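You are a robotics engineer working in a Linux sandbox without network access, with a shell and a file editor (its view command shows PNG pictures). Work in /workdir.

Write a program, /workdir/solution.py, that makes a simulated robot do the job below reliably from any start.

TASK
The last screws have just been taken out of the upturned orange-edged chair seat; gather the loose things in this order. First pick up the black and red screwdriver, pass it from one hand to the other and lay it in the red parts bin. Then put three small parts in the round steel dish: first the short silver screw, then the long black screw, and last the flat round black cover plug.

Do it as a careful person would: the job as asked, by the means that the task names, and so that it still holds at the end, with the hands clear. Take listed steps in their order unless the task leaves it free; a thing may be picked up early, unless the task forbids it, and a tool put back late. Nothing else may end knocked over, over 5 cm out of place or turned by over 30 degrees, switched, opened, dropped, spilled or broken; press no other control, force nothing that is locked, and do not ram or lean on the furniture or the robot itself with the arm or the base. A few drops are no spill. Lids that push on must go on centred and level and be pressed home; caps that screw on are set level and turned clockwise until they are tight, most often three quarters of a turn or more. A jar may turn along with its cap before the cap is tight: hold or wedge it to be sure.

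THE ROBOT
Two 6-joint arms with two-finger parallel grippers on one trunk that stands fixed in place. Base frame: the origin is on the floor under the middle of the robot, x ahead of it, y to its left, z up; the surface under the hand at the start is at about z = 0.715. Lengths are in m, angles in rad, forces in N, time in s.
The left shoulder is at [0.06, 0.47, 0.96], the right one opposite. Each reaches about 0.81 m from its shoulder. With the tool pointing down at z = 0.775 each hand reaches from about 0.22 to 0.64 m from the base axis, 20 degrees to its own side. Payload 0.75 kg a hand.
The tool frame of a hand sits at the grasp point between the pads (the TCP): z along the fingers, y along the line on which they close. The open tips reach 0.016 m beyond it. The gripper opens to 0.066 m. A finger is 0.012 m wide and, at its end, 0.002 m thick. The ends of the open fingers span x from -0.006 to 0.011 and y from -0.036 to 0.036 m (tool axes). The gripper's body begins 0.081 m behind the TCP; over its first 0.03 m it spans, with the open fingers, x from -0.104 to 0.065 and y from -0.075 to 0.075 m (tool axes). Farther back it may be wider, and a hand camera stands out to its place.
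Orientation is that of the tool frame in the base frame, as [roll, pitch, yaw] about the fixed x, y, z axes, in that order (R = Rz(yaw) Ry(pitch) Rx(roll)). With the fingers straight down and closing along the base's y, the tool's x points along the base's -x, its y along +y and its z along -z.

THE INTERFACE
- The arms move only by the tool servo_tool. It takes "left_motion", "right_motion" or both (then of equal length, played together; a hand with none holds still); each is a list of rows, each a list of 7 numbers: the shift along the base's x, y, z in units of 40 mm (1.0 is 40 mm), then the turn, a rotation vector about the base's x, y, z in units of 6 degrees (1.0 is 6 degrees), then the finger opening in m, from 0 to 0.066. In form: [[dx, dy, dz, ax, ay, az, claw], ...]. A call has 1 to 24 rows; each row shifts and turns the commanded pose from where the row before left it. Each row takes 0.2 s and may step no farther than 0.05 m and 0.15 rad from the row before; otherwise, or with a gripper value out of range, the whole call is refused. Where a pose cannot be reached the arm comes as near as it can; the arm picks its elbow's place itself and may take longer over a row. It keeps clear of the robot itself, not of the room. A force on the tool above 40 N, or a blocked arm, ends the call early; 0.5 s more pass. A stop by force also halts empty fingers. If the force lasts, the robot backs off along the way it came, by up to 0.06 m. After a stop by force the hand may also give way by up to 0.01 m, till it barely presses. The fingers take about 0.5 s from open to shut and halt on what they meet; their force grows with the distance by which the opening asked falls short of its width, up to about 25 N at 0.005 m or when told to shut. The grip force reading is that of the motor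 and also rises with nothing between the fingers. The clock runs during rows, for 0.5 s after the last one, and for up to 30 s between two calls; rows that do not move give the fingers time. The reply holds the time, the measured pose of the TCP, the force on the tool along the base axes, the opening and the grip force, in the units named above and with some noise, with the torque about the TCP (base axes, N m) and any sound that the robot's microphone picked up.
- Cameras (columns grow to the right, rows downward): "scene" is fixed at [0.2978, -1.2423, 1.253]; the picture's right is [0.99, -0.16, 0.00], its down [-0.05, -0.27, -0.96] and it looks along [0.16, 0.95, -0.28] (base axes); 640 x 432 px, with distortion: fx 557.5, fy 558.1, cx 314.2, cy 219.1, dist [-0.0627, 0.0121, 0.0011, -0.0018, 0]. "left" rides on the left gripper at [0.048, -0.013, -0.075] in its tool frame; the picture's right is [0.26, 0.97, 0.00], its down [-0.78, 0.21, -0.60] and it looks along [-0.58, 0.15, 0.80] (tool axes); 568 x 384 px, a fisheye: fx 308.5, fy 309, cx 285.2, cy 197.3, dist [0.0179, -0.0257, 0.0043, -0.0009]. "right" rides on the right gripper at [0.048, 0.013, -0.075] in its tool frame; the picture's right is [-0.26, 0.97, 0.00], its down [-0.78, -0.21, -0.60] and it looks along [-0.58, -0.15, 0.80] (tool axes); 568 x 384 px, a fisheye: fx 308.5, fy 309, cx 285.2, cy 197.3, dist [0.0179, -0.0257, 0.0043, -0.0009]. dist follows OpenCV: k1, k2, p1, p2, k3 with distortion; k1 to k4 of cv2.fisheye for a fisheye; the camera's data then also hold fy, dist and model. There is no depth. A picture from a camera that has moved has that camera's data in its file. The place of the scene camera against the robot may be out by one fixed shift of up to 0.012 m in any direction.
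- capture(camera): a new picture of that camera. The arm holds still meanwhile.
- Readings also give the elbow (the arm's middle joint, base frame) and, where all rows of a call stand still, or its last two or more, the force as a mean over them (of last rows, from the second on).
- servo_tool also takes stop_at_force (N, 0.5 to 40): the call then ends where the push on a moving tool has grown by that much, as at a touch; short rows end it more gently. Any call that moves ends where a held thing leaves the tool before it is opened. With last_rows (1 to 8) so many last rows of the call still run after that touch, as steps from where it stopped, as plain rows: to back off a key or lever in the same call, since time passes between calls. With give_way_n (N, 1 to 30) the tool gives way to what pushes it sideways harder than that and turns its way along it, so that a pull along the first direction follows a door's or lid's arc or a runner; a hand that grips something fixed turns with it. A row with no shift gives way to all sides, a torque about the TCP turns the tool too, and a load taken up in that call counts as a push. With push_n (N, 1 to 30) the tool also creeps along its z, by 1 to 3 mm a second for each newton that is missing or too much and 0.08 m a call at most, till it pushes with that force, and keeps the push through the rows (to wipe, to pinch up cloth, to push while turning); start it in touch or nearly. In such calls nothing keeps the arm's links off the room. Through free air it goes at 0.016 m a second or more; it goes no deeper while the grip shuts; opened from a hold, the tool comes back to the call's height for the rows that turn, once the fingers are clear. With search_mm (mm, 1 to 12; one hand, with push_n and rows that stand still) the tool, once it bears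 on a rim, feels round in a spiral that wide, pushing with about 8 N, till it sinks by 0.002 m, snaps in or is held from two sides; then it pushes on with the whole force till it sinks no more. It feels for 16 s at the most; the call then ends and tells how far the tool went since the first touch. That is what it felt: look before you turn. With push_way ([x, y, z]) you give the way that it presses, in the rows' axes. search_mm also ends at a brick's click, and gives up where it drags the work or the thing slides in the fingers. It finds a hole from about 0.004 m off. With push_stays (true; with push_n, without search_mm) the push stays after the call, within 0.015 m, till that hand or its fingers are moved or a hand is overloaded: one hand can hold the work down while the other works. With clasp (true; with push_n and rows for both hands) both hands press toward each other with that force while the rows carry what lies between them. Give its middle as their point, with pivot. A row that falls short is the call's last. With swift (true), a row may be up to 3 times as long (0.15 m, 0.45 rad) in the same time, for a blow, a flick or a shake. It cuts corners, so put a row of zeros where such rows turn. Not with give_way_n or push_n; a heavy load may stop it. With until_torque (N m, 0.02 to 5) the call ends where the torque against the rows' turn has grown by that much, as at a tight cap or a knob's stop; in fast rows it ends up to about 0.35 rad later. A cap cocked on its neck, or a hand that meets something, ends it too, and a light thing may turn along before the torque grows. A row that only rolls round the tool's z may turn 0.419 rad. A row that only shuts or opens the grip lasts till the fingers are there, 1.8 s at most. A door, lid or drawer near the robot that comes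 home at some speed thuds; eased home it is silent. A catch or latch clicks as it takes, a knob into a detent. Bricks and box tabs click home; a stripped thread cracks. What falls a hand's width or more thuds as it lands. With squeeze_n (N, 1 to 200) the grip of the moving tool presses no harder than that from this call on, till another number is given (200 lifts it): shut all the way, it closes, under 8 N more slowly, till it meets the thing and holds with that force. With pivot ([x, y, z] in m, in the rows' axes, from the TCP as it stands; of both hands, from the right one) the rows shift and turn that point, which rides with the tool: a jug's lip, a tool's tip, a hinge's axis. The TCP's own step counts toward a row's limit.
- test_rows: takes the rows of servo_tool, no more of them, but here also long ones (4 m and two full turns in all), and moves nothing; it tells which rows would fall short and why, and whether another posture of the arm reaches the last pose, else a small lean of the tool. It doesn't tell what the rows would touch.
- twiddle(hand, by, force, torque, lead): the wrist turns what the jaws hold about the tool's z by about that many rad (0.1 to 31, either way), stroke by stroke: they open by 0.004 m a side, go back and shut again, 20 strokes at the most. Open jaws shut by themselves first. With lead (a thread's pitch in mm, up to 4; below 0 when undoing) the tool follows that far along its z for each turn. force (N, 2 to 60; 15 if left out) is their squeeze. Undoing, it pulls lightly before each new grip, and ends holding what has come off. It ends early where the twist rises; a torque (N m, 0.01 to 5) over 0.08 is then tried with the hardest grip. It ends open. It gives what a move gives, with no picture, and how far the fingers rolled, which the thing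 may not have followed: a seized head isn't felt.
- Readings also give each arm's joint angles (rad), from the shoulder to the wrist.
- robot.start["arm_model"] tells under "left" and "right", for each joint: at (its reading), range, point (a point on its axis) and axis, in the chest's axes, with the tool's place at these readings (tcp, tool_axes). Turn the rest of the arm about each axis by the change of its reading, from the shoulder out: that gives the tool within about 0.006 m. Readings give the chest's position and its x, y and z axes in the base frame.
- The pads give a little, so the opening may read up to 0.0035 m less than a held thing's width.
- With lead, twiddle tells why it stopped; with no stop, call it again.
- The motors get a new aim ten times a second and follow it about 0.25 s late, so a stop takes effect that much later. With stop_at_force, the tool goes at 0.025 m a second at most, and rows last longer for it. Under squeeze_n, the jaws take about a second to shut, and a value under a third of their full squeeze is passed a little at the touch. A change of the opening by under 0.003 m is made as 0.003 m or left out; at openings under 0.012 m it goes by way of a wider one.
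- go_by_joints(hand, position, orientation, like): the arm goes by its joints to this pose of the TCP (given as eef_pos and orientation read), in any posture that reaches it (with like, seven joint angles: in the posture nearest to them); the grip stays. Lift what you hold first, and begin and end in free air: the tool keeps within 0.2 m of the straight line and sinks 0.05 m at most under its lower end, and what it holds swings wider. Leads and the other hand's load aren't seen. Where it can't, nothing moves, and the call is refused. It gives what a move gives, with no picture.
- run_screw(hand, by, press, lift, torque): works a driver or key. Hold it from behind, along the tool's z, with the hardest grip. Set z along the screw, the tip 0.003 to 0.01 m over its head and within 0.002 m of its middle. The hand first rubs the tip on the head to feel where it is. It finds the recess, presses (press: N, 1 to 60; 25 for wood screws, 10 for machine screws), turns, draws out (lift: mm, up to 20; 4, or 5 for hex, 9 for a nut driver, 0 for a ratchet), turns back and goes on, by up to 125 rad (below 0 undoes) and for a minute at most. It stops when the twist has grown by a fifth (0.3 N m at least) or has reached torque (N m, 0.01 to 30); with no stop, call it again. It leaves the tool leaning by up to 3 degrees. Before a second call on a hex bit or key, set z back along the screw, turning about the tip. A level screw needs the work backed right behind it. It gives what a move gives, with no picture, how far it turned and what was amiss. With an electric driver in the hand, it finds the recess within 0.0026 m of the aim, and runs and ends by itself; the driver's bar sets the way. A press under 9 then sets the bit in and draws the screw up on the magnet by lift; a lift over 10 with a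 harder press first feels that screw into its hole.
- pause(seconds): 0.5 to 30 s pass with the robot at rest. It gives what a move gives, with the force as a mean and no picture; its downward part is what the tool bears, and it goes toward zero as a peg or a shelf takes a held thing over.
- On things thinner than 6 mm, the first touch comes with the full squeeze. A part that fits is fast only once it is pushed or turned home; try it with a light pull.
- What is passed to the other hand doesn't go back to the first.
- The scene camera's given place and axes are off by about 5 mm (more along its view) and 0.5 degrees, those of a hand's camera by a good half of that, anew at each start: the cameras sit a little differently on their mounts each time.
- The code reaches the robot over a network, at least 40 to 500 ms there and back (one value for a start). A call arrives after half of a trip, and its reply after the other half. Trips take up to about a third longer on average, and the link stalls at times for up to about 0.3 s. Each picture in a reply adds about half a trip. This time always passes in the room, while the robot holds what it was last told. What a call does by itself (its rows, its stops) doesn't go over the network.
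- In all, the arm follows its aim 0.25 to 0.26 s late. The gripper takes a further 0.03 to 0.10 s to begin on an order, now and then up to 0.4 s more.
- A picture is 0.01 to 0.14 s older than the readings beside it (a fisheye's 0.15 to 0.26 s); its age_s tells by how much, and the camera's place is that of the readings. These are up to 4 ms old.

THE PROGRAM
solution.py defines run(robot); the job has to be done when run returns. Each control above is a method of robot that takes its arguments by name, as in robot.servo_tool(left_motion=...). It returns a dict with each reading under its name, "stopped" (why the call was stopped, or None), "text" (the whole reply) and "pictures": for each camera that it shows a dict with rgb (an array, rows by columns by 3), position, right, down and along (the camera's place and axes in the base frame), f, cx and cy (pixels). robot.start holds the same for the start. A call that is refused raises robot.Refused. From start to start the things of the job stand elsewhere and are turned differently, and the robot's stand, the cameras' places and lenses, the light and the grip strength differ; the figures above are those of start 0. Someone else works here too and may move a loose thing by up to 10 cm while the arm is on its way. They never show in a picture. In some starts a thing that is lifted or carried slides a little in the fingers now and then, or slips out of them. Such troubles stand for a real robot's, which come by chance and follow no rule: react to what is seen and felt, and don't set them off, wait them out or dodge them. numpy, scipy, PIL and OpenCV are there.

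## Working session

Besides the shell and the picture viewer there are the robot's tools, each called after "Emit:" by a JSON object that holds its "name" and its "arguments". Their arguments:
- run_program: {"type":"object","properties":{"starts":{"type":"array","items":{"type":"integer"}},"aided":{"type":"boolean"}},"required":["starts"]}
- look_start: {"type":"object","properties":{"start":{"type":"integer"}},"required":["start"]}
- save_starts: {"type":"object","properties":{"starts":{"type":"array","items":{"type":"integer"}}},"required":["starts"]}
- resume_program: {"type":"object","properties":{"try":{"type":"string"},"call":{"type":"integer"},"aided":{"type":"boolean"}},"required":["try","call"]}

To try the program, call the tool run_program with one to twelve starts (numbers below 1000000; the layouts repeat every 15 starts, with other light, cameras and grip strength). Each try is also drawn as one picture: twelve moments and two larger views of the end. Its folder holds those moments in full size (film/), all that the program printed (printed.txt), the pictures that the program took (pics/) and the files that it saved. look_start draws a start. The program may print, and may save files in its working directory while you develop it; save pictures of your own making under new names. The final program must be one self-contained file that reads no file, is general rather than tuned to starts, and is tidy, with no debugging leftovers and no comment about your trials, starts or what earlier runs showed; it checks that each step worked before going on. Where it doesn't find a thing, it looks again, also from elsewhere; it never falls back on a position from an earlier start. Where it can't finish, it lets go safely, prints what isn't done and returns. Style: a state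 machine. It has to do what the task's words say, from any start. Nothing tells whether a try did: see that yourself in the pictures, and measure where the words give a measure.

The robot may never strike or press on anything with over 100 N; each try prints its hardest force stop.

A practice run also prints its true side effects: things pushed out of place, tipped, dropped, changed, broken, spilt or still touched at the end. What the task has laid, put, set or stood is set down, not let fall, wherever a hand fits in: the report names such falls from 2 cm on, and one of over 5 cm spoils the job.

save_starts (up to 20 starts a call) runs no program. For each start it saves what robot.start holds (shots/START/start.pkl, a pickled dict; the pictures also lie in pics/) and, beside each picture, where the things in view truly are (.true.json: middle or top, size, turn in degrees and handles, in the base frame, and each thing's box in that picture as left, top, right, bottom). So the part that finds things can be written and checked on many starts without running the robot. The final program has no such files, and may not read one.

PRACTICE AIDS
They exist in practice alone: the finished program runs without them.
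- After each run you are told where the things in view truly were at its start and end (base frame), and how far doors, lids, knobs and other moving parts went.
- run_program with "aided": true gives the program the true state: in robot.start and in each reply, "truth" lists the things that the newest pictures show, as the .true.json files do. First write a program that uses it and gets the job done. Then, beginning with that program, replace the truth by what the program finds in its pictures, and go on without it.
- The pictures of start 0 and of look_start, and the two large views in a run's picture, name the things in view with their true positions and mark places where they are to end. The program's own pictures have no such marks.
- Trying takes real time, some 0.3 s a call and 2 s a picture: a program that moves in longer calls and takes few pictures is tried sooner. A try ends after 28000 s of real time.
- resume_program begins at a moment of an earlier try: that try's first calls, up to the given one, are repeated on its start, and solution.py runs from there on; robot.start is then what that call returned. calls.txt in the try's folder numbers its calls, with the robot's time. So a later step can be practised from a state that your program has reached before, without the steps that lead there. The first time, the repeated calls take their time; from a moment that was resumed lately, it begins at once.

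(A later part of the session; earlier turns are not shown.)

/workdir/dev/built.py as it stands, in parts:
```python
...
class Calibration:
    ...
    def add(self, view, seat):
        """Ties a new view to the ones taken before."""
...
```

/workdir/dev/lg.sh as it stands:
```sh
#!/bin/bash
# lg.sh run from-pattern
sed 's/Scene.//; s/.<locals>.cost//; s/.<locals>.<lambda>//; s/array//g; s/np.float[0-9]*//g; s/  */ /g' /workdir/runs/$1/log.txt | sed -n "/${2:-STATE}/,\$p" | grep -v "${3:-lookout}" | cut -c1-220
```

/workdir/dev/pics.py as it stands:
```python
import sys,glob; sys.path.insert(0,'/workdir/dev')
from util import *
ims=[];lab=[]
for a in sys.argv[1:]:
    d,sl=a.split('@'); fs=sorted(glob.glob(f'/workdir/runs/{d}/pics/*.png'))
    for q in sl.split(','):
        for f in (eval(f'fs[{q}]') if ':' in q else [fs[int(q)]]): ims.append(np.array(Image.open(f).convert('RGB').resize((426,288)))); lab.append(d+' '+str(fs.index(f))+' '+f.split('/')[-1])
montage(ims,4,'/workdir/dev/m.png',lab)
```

```bash
cd /workdir/dev && export OMP_NUM_THREADS=1 && ./lg.sh 032_start73 STATE 'lookout\|approach\|sight \[\]\|cheapest\|bin\|arc' | cut -c1-150 | head -62; python pics.py 032_start73@3:11,60:68
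```

```text
[0 0] STATE survey
[24 43] TROUBLE the seat is not in sight
[24 43] STATE recover
[25 45] STATE survey
[48 86] TROUBLE the seat is not in sight
[48 86] STATE recover
[49 88] STATE survey
[72 130] TROUBLE the seat is not in sight
[72 130] STATE recover
[73 132] STATE survey
[96 175] dish [Dish(place=([ 0.3201, -0.165 , 0.717 ]), score=0.7577232411203809), Dish(place=([ 0.3182, -0.1627, 0.717 ]), score=0.8309254177580206)]
[96 175] STATE find_containers
[96 175] STATE find_driver
[99 204] STATE pick_driver
[101 210] still there [0.5736 0. ]
[105 220] gap left 0.0318
[105 220] STATE hand_over
[105 220] meet a.joints [ 0.36 0.35 2.21 1.85 0.7 -0.96] [ 1.2 0.93 1. -0.63 0.46 1.79]
[113 270] seen_again [-8.765 -2.6738 34.1012] [0.5812 0.5891]
[117 281] gap right 0.0224
[119 286] STATE lay_driver
[126 332] rest [ 0.6352 -0.2719 0.7922] [-124.9731 34.8209]
[127 332] sag [ 0.1598 -0.007 -0.0001]
[129 335] sag [ 0.1473 -0.0341 0. ]
[135 350] STATE check_driver
[137 354] handle area 1687
[137 354] STATE find_part
[140 363] sight [(([0.3931, 0.1971, 0.797 ]), ([0., 0., 1.]), (0.92))]
[142 365] sight [(([0.3961, 0.2004, 0.797 ]), ([0., 0., 1.]), (0.96))]
[142 365] joined [0.3943 0.1987 0.809 ] [-0. -0. -1.] 0.9131074540996327
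[142 365] STATE pick_part
[144 371] shift [-0.1106 -0.1013 0. ] 1
[149 381] gap left 0.0126
[150 383] STATE bring_nearer
[152 387] dish []
[152 387] room 0.030008744
[155 393] release err [-0.1496 0.7581 1.2313]
[157 397] STATE find_part
[161 409] sight [(([ 0.2751, -0.0257, 0.7215]), ([-0.32, 0.89, -0.32]), (0.81))]
[167 420] sight [(([ 0.4343, -0.1376, 0.7215]), ([ 0.93, 0.16, -0.32]), (0.79))]
[169 423] sight [(([ 0.275 , -0.0201, 0.717 ]), ([0., 0., 1.]), (0.91)), (([0.2492, 0.0184, 0.7215]), ([-0.16, -0.93, -0.32]), (0.84))]
[175 434] sight [(([ 0.435 , -0.134 , 0.7215]), ([ 0.93, 0.16, -0.32]), (0.77)), (([ 0.4486, -0.105 , 0.7215]), ([-0.95, 0. , -0.32]), (0.67))]
[179 440] sight [(([ 0.4023, -0.2306, 0.7215]), ([ 0.16, -0.93, -0.32]), (0.68)), (([ 0.4026, -0.23 , 0.7215]), ([ 0.16, -0.93, -0.32]), (0.71)), (([ 
[181 444] sight [(([ 0.4843, -0.2472, 0.7215]), ([-0.89, -0.32, -0.32]), (0.7))]
[186 457] sight [(([0.2298, 0.2329, 0.7215]), ([ 0.73, -0.61, -0.32]), (0.73))]
[195 478] sight [(([ 0.4005, -0.3382, 0.7215]), ([ 0.93, -0.16, -0.32]), (0.72))]
[220 541] TROUBLE the short silver screw is not in sight
[220 541] STATE recover
[221 543] STATE find_part
[224 552] sight [(([ 0.4373, -0.1713, 0.7215]), ([ 0.93, 0.16, -0.32]), (0.78))]
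[228 560] sight [(([ 0.4347, -0.1346, 0.717 ]), ([0., 0., 1.]), (0.71))]
[232 568] sight [(([ 0.2519, -0.0958, 0.7215]), ([-0.16, -0.93, -0.32]), (0.68))]
[238 579] sight [(([ 0.4359, -0.177 , 0.729 ]), ([-0., -0., -1.]), (0.76))]
[249 606] sight [(([ 0.4663, -0.3727, 0.729 ]), ([-0., -0., -1.]), (0.7))]
[275 671] sight [(([0.6086, 0.487 , 0.729 ]), ([-0., -0., -1.]), (0.73))]
[288 704] TROUBLE the short silver screw is not in sight
[288 704] STATE recover
[289 706] STATE find_part
[302 732] sight [(([ 0.4998, -0.0692, 0.7215]), ([ 0.93, 0.16, -0.32]), (0.67))]
[312 757] sight [(([ 0.2528, -0.4675, 0.7215]), ([ 0.93, -0.16, -0.32]), (0.71)), (([ 0.4752, -0.2478, 0.7215]), ([-0.93, 0.16, -0.32]), (0.77))]
[347 852] TROUBLE the short silver screw is not in sight
[347 852] STATE recover
```

View /workdir/dev/m.png

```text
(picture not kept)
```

```bash
cd /workdir/dev && export OMP_NUM_THREADS=1 && cat > t47.py <<'E'
from load import *
from PIL import Image
seen=set(); rows=[]
for d in sorted(glob.glob('/workdir/runs/0*_start*'))[::-1]:
    n=d.split('start')[-1]
    R=sorted(glob.glob(d+'/pics/*right.png')); L=sorted(glob.glob(d+'/pics/*left.png'))
    if n in seen or len(R)<7 or len(L)<6 or not n.isdigit(): continue
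    seen.add(n); g=lambda f:np.array(Image.open(f).convert('RGB'))
    rows.append((int(np.median(g(R[1])[20:150,100:350,1])),int(n),int(np.median(g(L[2])[20:150,200:400,1])),int(g(R[0]).mean()),int(g(L[0]).mean()),d.split('/')[-1][:3]))
print('woodR start clothL meanR0 meanL0 run'); print(' | '.join(' '.join(map(str,r)) for r in sorted(rows)))
E
python t47.py; python pics.py 032_start73@0:3 032_start74@1
```

```text
woodR start clothL meanR0 meanL0 run
117 6 72 87 107 018 | 122 63 67 80 97 031 | 122 76 80 84 107 032 | 123 68 75 97 101 031 | 124 77 82 82 104 032 | 125 52 69 93 107 030 | 127 11 72 90 93 021 | 127 75 69 90 102 032 | 128 49 77 92 108 028 | 133 65 80 87 106 031 | 133 71 76 95 99 032 | 134 69 141 86 79 032 | 136 42 77 95 117 024 | 138 9 150 105 95 019 | 138 58 74 90 100 031 | 140 51 82 98 111 028 | 141 46 85 98 117 027 | 141 64 69 82 81 031 | 142 14 100 95 93 019 | 142 36 85 107 119 021 | 142 45 88 100 113 027 | 142 62 75 89 92 031 | 143 8 74 92 103 018 | 144 13 78 100 106 019 | 144 91 77 88 119 032 | 145 5 66 87 83 018 | 146 54 146 84 98 030 | 147 1 68 105 92 017 | 148 3 73 83 106 017 | 149 0 82 98 132 018 | 149 47 84 98 117 029 | 149 59 125 97 105 031 | 149 60 106 94 149 031 | 150 12 94 96 114 019 | 150 48 81 100 105 030 | 150 50 76 102 109 027 | 151 61 75 103 92 031 | 152 20 78 100 112 019 | 152 21 83 105 108 019 | 153 7 72 101 103 018 | 153 70 75 101 114 032 | 153 79 73 97 97 032 | 156 53 79 119 99 027 | 156 78 73 102 109 032 | 158 25 74 100 104 021 | 161 66 74 133 83 031 | 163 4 85 105 94 018 | 164 72 71 103 74 032 | 166 55 86 117 106 030 | 168 57 75 117 110 031 | 170 56 79 119 94 027 | 171 67 78 101 113 031 | 174 27 88 115 102 025 | 175 74 133 107 100 032 | 179 2 89 106 115 017 | 185 10 77 121 99 019 | 254 73 65 168 97 032
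```

View /workdir/dev/m.png

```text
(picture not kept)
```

```bash
cd /workdir/dev && ls && cat mk.py && wc -l parts/* && cat parts/00_head* parts/10_arm* parts/20_view*
```

```text
a.txt
b.txt
ba0.py
built.py
cal_1.pkl
cal_12.pkl
cal_3.pkl
cal_5.pkl
cal_6.pkl
cal_9.pkl
calls.py
collect.py
dbg.py
dishviews.pkl
e1.py
e2.py
e3.py
e4.py
e5.py
e6.py
e7.py
e8.py
e9.py
ed.py
fing.py
forces.py
gaps.py
gb_co.pkl
gb_lo.pkl
gb_sh.pkl
held.pkl
kin.py
lg.sh
load.py
m.png
m2.png
m3.png
m_left0.png
m_left1.png
m_right0.png
m_right1.png
m_scene0.png
m_scene1.png
mk.py
o1.txt
o2.txt
parts
parts_bak15
parts_bak20
parts_bak23
parts_bak29
pics.py
sagviews.pkl
t1.py
t10.py
t11.py
t12.py
t13.py
t14.py
t15.py
t16.py
t17.py
t18.py
t19.py
t2.py
t20.py
t21.py
t22.py
t23.py
t24.py
t25.py
t26.py
t27.py
t28.py
t29.py
t3.py
t30.py
t31.py
t32.py
t33.py
t34.py
t35.py
t36.py
t37.py
t38.py
t39.py
t4.py
t40.py
t41.py
t42.py
t43.py
t44.py
t45.py
t46.py
t47.py
t5.py
t6.py
t7.py
t8.py
t9.py
true_005_start14.pkl
true_005_start9.pkl
truth.py
util.py
x1.py
x2.py
x3.py
x4.py
x5.py
x6.py
z.png
import glob,sys,re
src=''.join(open(f).read() for f in sorted(glob.glob('/workdir/dev/parts/*.py')))
if sys.argv[1]=='final':
    src=''.join(l for l in src.splitlines(True) if '#DBG' not in l)
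else:
    src+=open('/workdir/dev/dbg.py').read()+'SNAPS=%s\n'%(sys.argv[1]=='snap')
    for f in sys.argv[2:]: src+=open(f).read()
compile(src,'s','exec'); open('/workdir/solution.py','w').write(src)
  115 parts/00_head.py
  191 parts/10_arm.py
  162 parts/20_view.py
   38 parts/25_seat.py
  143 parts/30_calib.py
  428 parts/40_things.py
  312 parts/50_plan.py
  487 parts/60_job.py
 1876 total
"""Clears the upturned chair seat.

The screwdriver goes from the left hand to the right one and into the red bin; then the short
screw, the long screw and the cover plug go into the steel dish. Everything is found with the
hand cameras, which are calibrated on the way against the fingers and against each other.
Lengths are in m, angles in rad, places in the base frame.
"""
import itertools
from collections import namedtuple
from contextlib import suppress

import cv2
import numpy as np
from scipy.ndimage import map_coordinates
from scipy.optimize import differential_evolution, least_squares, minimize
from scipy.sparse import csr_matrix
from scipy.spatial.distance import cdist
from scipy.spatial.transform import Rotation

TABLE_Z = 0.715
SEAT_Z = TABLE_Z + 0.080
OPEN = 0.066
FINGERTIP = np.array([0.003, 0.0, 0.0157])
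PADS = np.array([0.002, 0.0, 0.004])
UP = np.array([0.0, 0.0, 1.0])
NO_LOAD = np.zeros((0, 4))
LOG=lambda *a: print(*a)  #DBG


class Trouble(Exception):
    """A step did not work out."""


# ---------------------------------------------------------------- geometry

def rot_x(angle):
    c, s = np.cos(angle), np.sin(angle)
    return np.array([[1, 0, 0], [0, c, -s], [0, s, c]])


def rot_y(angle):
    c, s = np.cos(angle), np.sin(angle)
    return np.array([[c, 0, s], [0, 1, 0], [-s, 0, c]])


def rot_z(angle):
    c, s = np.cos(angle), np.sin(angle)
    return np.array([[c, -s, 0], [s, c, 0], [0, 0, 1]])


def turn(vector):
    return cv2.Rodrigues(np.asarray(vector, float))[0]


def length(vectors):
    return np.linalg.norm(vectors, axis=-1)


def unit(vectors):
    return vectors / length(vectors)[..., None]


def bearing(vector):
    return np.arctan2(vector[1], vector[0])


def wrap(angle):
    return (angle + np.pi) % (2 * np.pi) - np.pi


def at_height(xy, z):
    xy = np.asarray(xy, float)[..., :2]
    return np.concatenate([xy, np.full(xy.shape[:-1] + (1,), z)], axis=-1)


def downward(heading, lean):
    """Tool axes with the fingers closing level and leaning from straight down toward heading."""
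    return rot_z(heading) @ rot_y(np.pi - lean)


class Pose(namedtuple("Pose", "p R")):
    """A frame: its origin and its axes as columns."""

    @classmethod
    def holding(cls, local, place, axes):
        """The frame with these axes that has its point `local` at `place`."""
        return cls(place - axes @ local, axes)

    def out(self, local):
        return self.p + local @ self.R.T

    def into(self, points):
        return (points - self.p) @ self.R

    def then(self, inner):
        return Pose(self.out(inner.p), self.R @ inner.R)

    def inverse(self):
        return Pose(-self.p @ self.R, self.R.T)

    def shifted(self, shift):
        return Pose(self.p + shift, self.R)

    def nudged(self, step):
        return Pose(self.p + step[:3], turn(step[3:]) @ self.R)

    def step_to(self, other):
        return np.r_[other.p - self.p, Rotation.from_matrix(other.R @ self.R.T).as_rotvec()]

    def toward(self, other, share):
        return self.nudged(share * self.step_to(other))


def backed(pose, distance):
    return pose.shifted(-distance * pose.R[:, 2])


# ---------------------------------------------------------------- arms

def stated_pose(picture):
    axes = np.array([picture["right"], picture["down"], picture["along"]]).T
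    return Pose(np.array(picture["position"]), Rotation.from_matrix(axes).as_matrix())


class Arm:
    """One arm: its kinematics, what is known of their errors, and moves that allow for friction."""

    # Joint zeros (6), place of the shoulder (3), scale of the links (1), turn of the camera (3).
    ERROR_SPREAD = np.r_[0.008, 0.008, 0.01, 0.04, 0.04, 0.05, [0.0025] * 3, 0.006, [0.004] * 3]
    # How straight the elbow and the wrist may get, and how far plans keep from each joint's two ends.
    STRAIGHTEST = 0.45, 0.05
    SPARE = np.array([(0.08, 0.08, 0.25, 0.08, 0.15, 0.08), (0.08, 0.02, 0.08, 0.08, 0.08, 0.08)])

    def __init__(self, robot, side):
        self.robot, self.side = robot, side
        model = robot.start["arm_model"][side]
        _, shoulder, _, elbow, _, wrist, _ = np.array(model["point"])
        self.mirror = np.sign(model["axis"][0][2])
        self.shoulder = shoulder + robot.start["chest position"]
        self.upper, self.fore = length(elbow - shoulder), length(wrist - elbow)
        self.hand = length(model["tcp"] - wrist)
        self.crook = np.arccos((elbow - shoulder)[2] / self.upper) - model["at"][1]
        self.lowest, self.highest = (np.delete(model["range"], 2, axis=0) + [0.02, -0.02]).T
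        self.lowest[2], self.lowest[4] = self.STRAIGHTEST
        self.error = np.zeros(len(self.ERROR_SPREAD))
        self.read(robot.start)
        self.stated_mount = self.reading.inverse().then(stated_pose(robot.start["pictures"][side]))
        self.mount, self.gains = self.stated_mount, np.ones(3)
        self.command, self.opening, self.load = self.reading, OPEN, NO_LOAD
        self.lag, self.bias, self.halted = np.zeros(6), np.zeros(6), False
        self.berth = 0.009

    def read(self, reply):
        axes = Rotation.from_euler("xyz", reply[self.side + "_orientation"]).as_matrix()
        self.reading = Pose(np.array(reply[self.side + "_eef_pos"]), axes)
        self.joints = self.inverse(self.reading)
        self.gap = reply[self.side + "_finger_gap"]

    def elbow_and_wrist(self, q, scale=1.0):
        waist = rot_z(self.mirror * q[0])
        elbow = self.shoulder + scale * self.upper * waist @ rot_y(q[1] + self.crook)[:, 2]
        return elbow, elbow + scale * self.fore * waist @ rot_y(q[1] + q[2])[:, 2]

    def forward(self, q, scale=1.0):
        axes = (rot_z(self.mirror * q[0]) @ rot_y(q[1] + q[2]) @ rot_z(self.mirror * q[3])
                @ rot_y(q[4]) @ rot_z(self.mirror * q[5]))
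        return Pose(self.elbow_and_wrist(q, scale)[1] + self.hand * axes[:, 2], axes)

    def inverse(self, pose, scale=1.0):
        wrist = (pose.p - self.hand * pose.R[:, 2] - self.shoulder) / scale
        cosine = (wrist @ wrist - self.upper ** 2 - self.fore ** 2) / (2 * self.upper * self.fore)
        bend = np.arccos(np.clip(cosine, -1, 1))
        pitch = (np.arctan2(length(wrist[:2]), wrist[2])
                 - np.arctan2(self.fore * np.sin(bend), self.upper + self.fore * np.cos(bend)))
        rest = (rot_z(bearing(wrist)) @ rot_y(pitch + bend)).T @ pose.R
        return np.array([self.mirror * bearing(wrist), pitch - self.crook, bend + self.crook,
                         self.mirror * bearing(rest[:, 2]), np.arccos(np.clip(rest[2, 2], -1, 1)),
                         self.mirror * np.arctan2(rest[2, 1], -rest[2, 0])])

    def true_pose(self, joints, error=None):
        """Where the tool really is at these joint readings."""
        error = self.error if error is None else error
        return self.forward(joints + error[:6], 1 + error[9]).shifted(error[6:9])

    def joints_for(self, pose):
        return self.inverse(pose.shifted(-self.error[6:9]), 1 + self.error[9]) - self.error[:6]

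    def room(self, pose):
        """How far the nearest joint is from its end at this pose; below zero it is out of reach."""
        q = self.joints_for(pose)
        beyond = length(pose.p - self.hand * pose.R[:, 2] - self.shoulder) - self.upper - self.fore
        return ([q - self.lowest, self.highest - q] - self.SPARE).min() - 10 * max(beyond, 0.0)

    @property
    def pose(self):
        return self.true_pose(self.joints)

    def load_at(self, pose):
        """Balls (x, y, z, radius) that cover what the hand holds."""
        return np.column_stack([pose.out(self.load[:, :3]), self.load[:, 3]])

    def bearing_to(self, place):
        return bearing(place[:2] - self.shoulder[:2])

    def lag_after(self, lag, step, q):
        """How far friction leaves each joint from its command after a step toward q."""
        reach = length((self.elbow_and_wrist(q)[1] + self.forward(q).p)[:2] / 2 - self.shoulder[:2])
        ahead = np.array([-0.0015, 0.0, -0.004, 0.0, -0.002, 0.0])
        back = np.array([0.0015, max(0.085 * reach - 0.014, 0.0), 0.004, 0.0, 0.002, 0.0])
        return np.where(np.abs(step) < 0.0008, lag, np.where(step > 0, ahead, back))

    def follow(self, path, opening=None):
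        """Runs through these joint readings, slowly where the elbow is so straight that friction reads as a push."""
        if opening is not None:
            self.opening = opening
        commands, before = [], self.joints
        for goal in path:
            count = int(abs(goal[2] - before[2]) / max(0.2 * (min(goal[2], before[2]) - 0.5), 0.018)) + 1
            for q in np.linspace(before, goal, count + 1)[1:]:
                self.lag, before = self.lag_after(self.lag, q - before, q), q
                aim = self.inverse(self.forward(q - self.lag).nudged(-self.bias))
                commands.append(self.forward(np.clip(aim, self.lowest, self.highest)))
        self.send([(pose, self.opening) for pose in commands + commands[-1:] * 3])

    def send(self, steps):
        """Plays commanded poses and openings; raises Trouble if the robot ends a call early."""
        for first in range(0, len(steps), 24):
            rows = []
            for pose, opening in steps[first:first + 24]:
                step = self.command.step_to(pose)
                step /= max(1, length(step[:3]) / 0.049, length(step[3:]) / 0.148)
                rows.append([*(step[:3] / 0.04), *(np.degrees(step[3:]) / 6), float(opening)])
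                self.command = self.command.nudged(step)
            reply = self.robot.servo_tool(**{self.side + "_motion": rows})
            self.read(reply)
            hindrance = reply["stopped"]
            if "robot's body" in reply["text"]:
                hindrance, self.berth = "too near the robot's body", self.berth + 0.004
            self.halted = bool(hindrance) or length(self.reading.p - self.command.p) > 0.06
            if self.halted:
                self.command, self.lag, self.bias = self.reading, np.zeros(6), np.zeros(6)
                raise Trouble(f"the {self.side} arm stopped short ({hindrance or 'no reason given'})")
            if len(self.load) and self.gap < 0.001:
                raise Trouble(f"the {self.side} hand has lost what it held")

    def learn_bias(self):
        """Notes how the arm, at rest in free air, stands off its command."""
        self.bias = self.command.step_to(self.forward(self.joints - self.lag))

    def swing_path(self, start, end, pace=1.0):
        a, b = self.forward(start), self.forward(end)
        count = max(length(b.p - a.p) / 0.025, np.abs(end - start).max() / 0.09,
                    Rotation.from_matrix(b.R @ a.R.T).magnitude() / 0.1)
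        return list(np.linspace(start, end, int(np.ceil(count / pace)) + 1)[1:])

    def line(self, pose, opening=None, step=0.012, free=True):
        """Moves straight to a pose; free is False where the move may end in a touch."""
        start = self.pose
        way = start.step_to(pose)
        count = int(max(length(way[:3]) / step, length(way[3:]) / 0.08)) + 1
        self.follow([self.joints_for(start.nudged(way * (k + 1) / count)) for k in range(count)], opening)
        if free:
            self.learn_bias()

    def settle(self, pose, within=0.0015, opening=None, step=0.012):
        """Moves straight to a pose and corrects until the readings agree with it."""
        for _ in range(4):
            self.line(pose, opening, step)
            if length(self.pose.p - pose.p) < within:
                return

    def approach(self, pose, opening=None):
        """Closes in on a pose along the fingers, in ever shorter moves that each correct the last."""
        for distance, step in ((0.03, 0.012), (0.01, 0.006), (0.0, 0.004)):
            self.line(pose.shifted(-distance * pose.R[:, 2]), opening, step)
            LOG('approach',distance,((self.pose.p-pose.shifted(-distance * pose.R[:, 2]).p)*1000).round(1))  #DBG
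        for _ in range(3):
            before = self.pose.p
            if length((before - pose.p) / [0.0022, 0.0022, 0.0013]) < 1:
                break
            self.line(pose)
            LOG('approach +',((self.pose.p-pose.p)*1000).round(1))  #DBG
            if length(self.pose.p - before) < 0.2 * length(before - pose.p) - 0.0005:
                break
        self.insist_on(pose, 0.007)

    def insist_on(self, pose, within):
        miss = length(self.pose.p - pose.p)
        if miss > within:
            self.berth += 0.003
            self.line(backed(self.pose, 0.03))
            raise Trouble(f"the {self.side} hand stays {1000 * miss:.0f} mm off its aim")

    def withdraw(self):
        """Raises the arm and then bends it, in turn, so that the friction of the two joints does not add up."""
        shoulder, elbow = np.eye(6)[1:3]
        raised = self.joints - 0.22 * shoulder
        bent = raised + 0.03 * shoulder + max(0.85 - raised[2], 0.0) * elbow
        self.follow(self.swing_path(self.joints, raised, 0.5) + self.swing_path(raised, bent, 0.5))

    def set_fingers(self, opening, step=0.02):
        """Opens or shuts the fingers, by at most `step` a row, with the arm at rest."""
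        count = int(abs(opening - self.gap) / step) + 1
        openings = list(np.linspace(min(max(self.gap, 0.0), OPEN), opening, count + 1)[1:])
        self.opening = opening
        self.send([(self.command, value) for value in openings + [opening] * 3])


# ---------------------------------------------------------------- pictures

def finger_points(points, side, gap):
    """Points of a finger (x, depth from the plane of its tip, z) in the tool frame."""
    return (np.asarray(points) + [0, gap / 2, 0]) * [1, side, 1]


class Sheet(namedtuple("Sheet", "rgb seen corner pitch z")):
    """A picture redrawn on a level plane, with columns along x and rows along y."""

    def place(self, pixels):
        return at_height(self.corner + np.asarray(pixels) * self.pitch, self.z)

    def places(self):
        return self.place(np.dstack(np.indices(self.seen.shape)[::-1]))

    def pixel(self, places):
        return (np.asarray(places)[..., :2] - self.corner) / self.pitch

    def inside(self, outline):
        mask = np.zeros(self.seen.shape, np.uint8)
        return cv2.fillPoly(mask, [np.round(self.pixel(outline)).astype(np.int32)], 1) > 0


class View:
    """A picture of a hand camera, with the joint readings at which it was taken."""

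    FINGER_SECTIONS = [(0.0157, -0.002, 0.008, 0.0, 0.0025), (-0.007, -0.0103, 0.0126, 0.002, 0.012),
                       (-0.03, -0.0186, 0.0172, 0.0045, 0.022), (-0.042, -0.023, 0.02, 0.0057, 0.03),
                       (-0.05, -0.026, 0.03, 0.006, 0.04), (-0.058, -0.029, 0.034, 0.006, 0.04),
                       (-0.068, -0.028, 0.031, 0.006, 0.045), (-0.09, -0.02, 0.02, 0.006, 0.045)]

    load=()  #DBG
    def __init__(self, arm, picture):
        self.arm, self.gap, self.load, self.rgb = arm, arm.gap, arm.load, recoloured(picture["rgb"], arm.gains)
        self.focal = np.array([picture["f"], picture["fy"]])
        self.middle = np.array([picture["cx"], picture["cy"]])
        self.bulge = np.r_[np.asarray(picture["dist"])[3::-1], 1.0]
        self.joints = arm.inverse(stated_pose(picture).then(arm.stated_mount.inverse()))
        self.nudge = np.zeros(6)
        self.patterns = {}
        self.refresh()

    def camera_at(self, error, nudge):
        mount = self.arm.mount.nudged(np.r_[0, 0, 0, error[10:]])
        return self.arm.true_pose(self.joints, error).nudged(nudge).then(mount)

    def refresh(self):
        self.camera = self.camera_at(self.arm.error, self.nudge)

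    def lens(self, local):
        off_axis = length(local[..., :2]) + 1e-12
        angle = np.minimum(np.arctan2(off_axis, local[..., 2]), 1.6)
        radius = angle * np.polyval(self.bulge, angle ** 2)
        return self.middle + self.focal * local[..., :2] * (radius / off_axis)[..., None]

    def project(self, points):
        return self.lens(self.camera.into(points))

    def rays(self, pixels):
        flat = (pixels - self.middle) / self.focal
        radius = angle = length(flat)[..., None] + 1e-12
        for _ in range(8):
            angle = radius / np.polyval(self.bulge, angle ** 2)
        return np.concatenate([flat / radius * np.sin(angle), np.cos(angle)], axis=-1) @ self.camera.R.T

    def slide_to(self, points, z):
        """Slides points along their lines of sight to the height z."""
        sight = points - self.camera.p
        return self.camera.p + sight * ((z - self.camera.p[2]) / sight[..., 2:])

    def target(self, z):
        """The middle of what this view shows well of a level plane."""
        return at_height(self.camera.p + 0.8 * (self.camera.p[2] - z) * self.camera.R[:, 2], z)

    def paint_hull(self, mask, local, value):
        hull = cv2.convexHull(np.round(self.lens(local)).astype(np.int32))
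        cv2.fillConvexPoly(mask, hull, value)

    def clear(self, of_load=True):
        """Mask of the pixels that the hand's own fingers and their load leave free."""
        mask = np.ones(self.rgb.shape[:2], np.uint8)
        rings = np.array([[(x, y, z) for x in (x0, x1) for y in np.linspace(y0, y1, 4)]
                          for z, x0, x1, y0, y1 in self.FINGER_SECTIONS])
        for side, k in itertools.product((-1, 1), range(len(rings) - 1)):
            piece = finger_points(rings[k:k + 2].reshape(-1, 3), side, self.gap)
            self.paint_hull(mask, self.arm.mount.into(piece), 0)
        corners = 0.8 * np.array(list(itertools.product((-1, 1), repeat=3)))
        for k in range(len(self.load) if of_load else 0):
            piece = np.vstack([ball[:3] + ball[3] * corners for ball in self.load[k:k + 2]])
            self.paint_hull(mask, self.arm.mount.into(piece), 0)
        return cv2.erode(mask, np.ones((7, 7)), borderValue=0)

    def sheet(self, middle, half, pitch, z, coarsest=0.003):
        """The square round `middle` as it would look from above if it all lay at the height z."""
        corner = np.asarray(middle[:2]) - half
        steps = np.arange(int(2 * half / pitch) + 1, dtype=np.float32) * pitch
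        local = self.camera.into(at_height(corner + np.dstack(np.meshgrid(steps, steps)), z))
        pixels = self.lens(local).astype(np.float32)
        grain = (local ** 2).sum(-1) / max(self.camera.p[2] - z, 1e-3) / self.focal[0]
        seen = (cv2.remap(self.clear(), pixels, None, cv2.INTER_NEAREST) > 0) & (grain < coarsest)
        smooth = cv2.GaussianBlur(self.rgb, (0, 0), max(0.4 * pitch / grain.min(), 0.3))
        rgb = cv2.remap(smooth, pixels, None, cv2.INTER_CUBIC, borderMode=cv2.BORDER_REPLICATE)
        return Sheet(rgb, seen, corner, pitch, z)


def sample(image, pixels):
    return map_coordinates(image, [pixels[..., 1], pixels[..., 0]], order=1, mode="nearest")


def disc(radius):
    size = 2 * int(round(radius)) + 1
    return cv2.getStructuringElement(cv2.MORPH_ELLIPSE, (size, size))


def morph(mask, operation, radius):
    return cv2.morphologyEx(mask.astype(np.uint8), operation, disc(radius)) > 0


def bulk(mask, radius):
    """The part of a mask that discs of this radius fit into."""
    core = cv2.distanceTransform(mask.astype(np.uint8), cv2.DIST_L2, 5) > radius
    return cv2.distanceTransform((~core).astype(np.uint8), cv2.DIST_L2, 5) <= radius + 1


def tints(rgb, blur=1.0):
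    """Log brightness, log of red over green and log of green over blue."""
    logs = np.log(cv2.GaussianBlur(rgb.astype(np.float32), (0, 0), blur) + 6)
    return logs.mean(-1), logs[..., 0] - logs[..., 1], logs[..., 1] - logs[..., 2]


def white_balance(pictures):
    """Gains that take a camera's colour cast out of the grey things, which are the least yellow in its pictures."""
    light, red, yellow = tints(np.vstack(pictures), 2.0)
    grey = (light > np.log(55)) & (light < np.log(150)) & (np.abs(red) < 0.35)
    grey &= yellow < np.percentile(yellow[grey], 8) + 0.08
    gains = np.exp([0.02 - np.median(red[grey]), 0.0, np.median(yellow[grey]) - 0.02])
    return gains / gains.min()


def recoloured(rgb, gains):
    return np.minimum(rgb * gains + 0.5, 255).astype(np.uint8)


Colours = namedtuple("Colours", "orange red wood glare dark")


def colours(rgb):
    light, red, yellow = tints(rgb)
    return Colours(orange=(red > 0.6) & (yellow > 0.4), red=(red > 0.38) & (yellow < 0.36),
                   wood=(red > 0.02) & (red < 0.4) & (yellow > 0.17) & (yellow < 0.8),
                   glare=(red < 0.4) & (yellow > 0.06) & (light > np.log(165)),
                   dark=(red < 0.17) & (yellow < 0.17) & (light < np.log(140)))


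def largest_patch(mask):
    count, labels, stats, _ = cv2.connectedComponentsWithStats(mask.astype(np.uint8))
    if count < 2:
        return mask
    return labels == 1 + stats[1:, cv2.CC_STAT_AREA].argmax()
```

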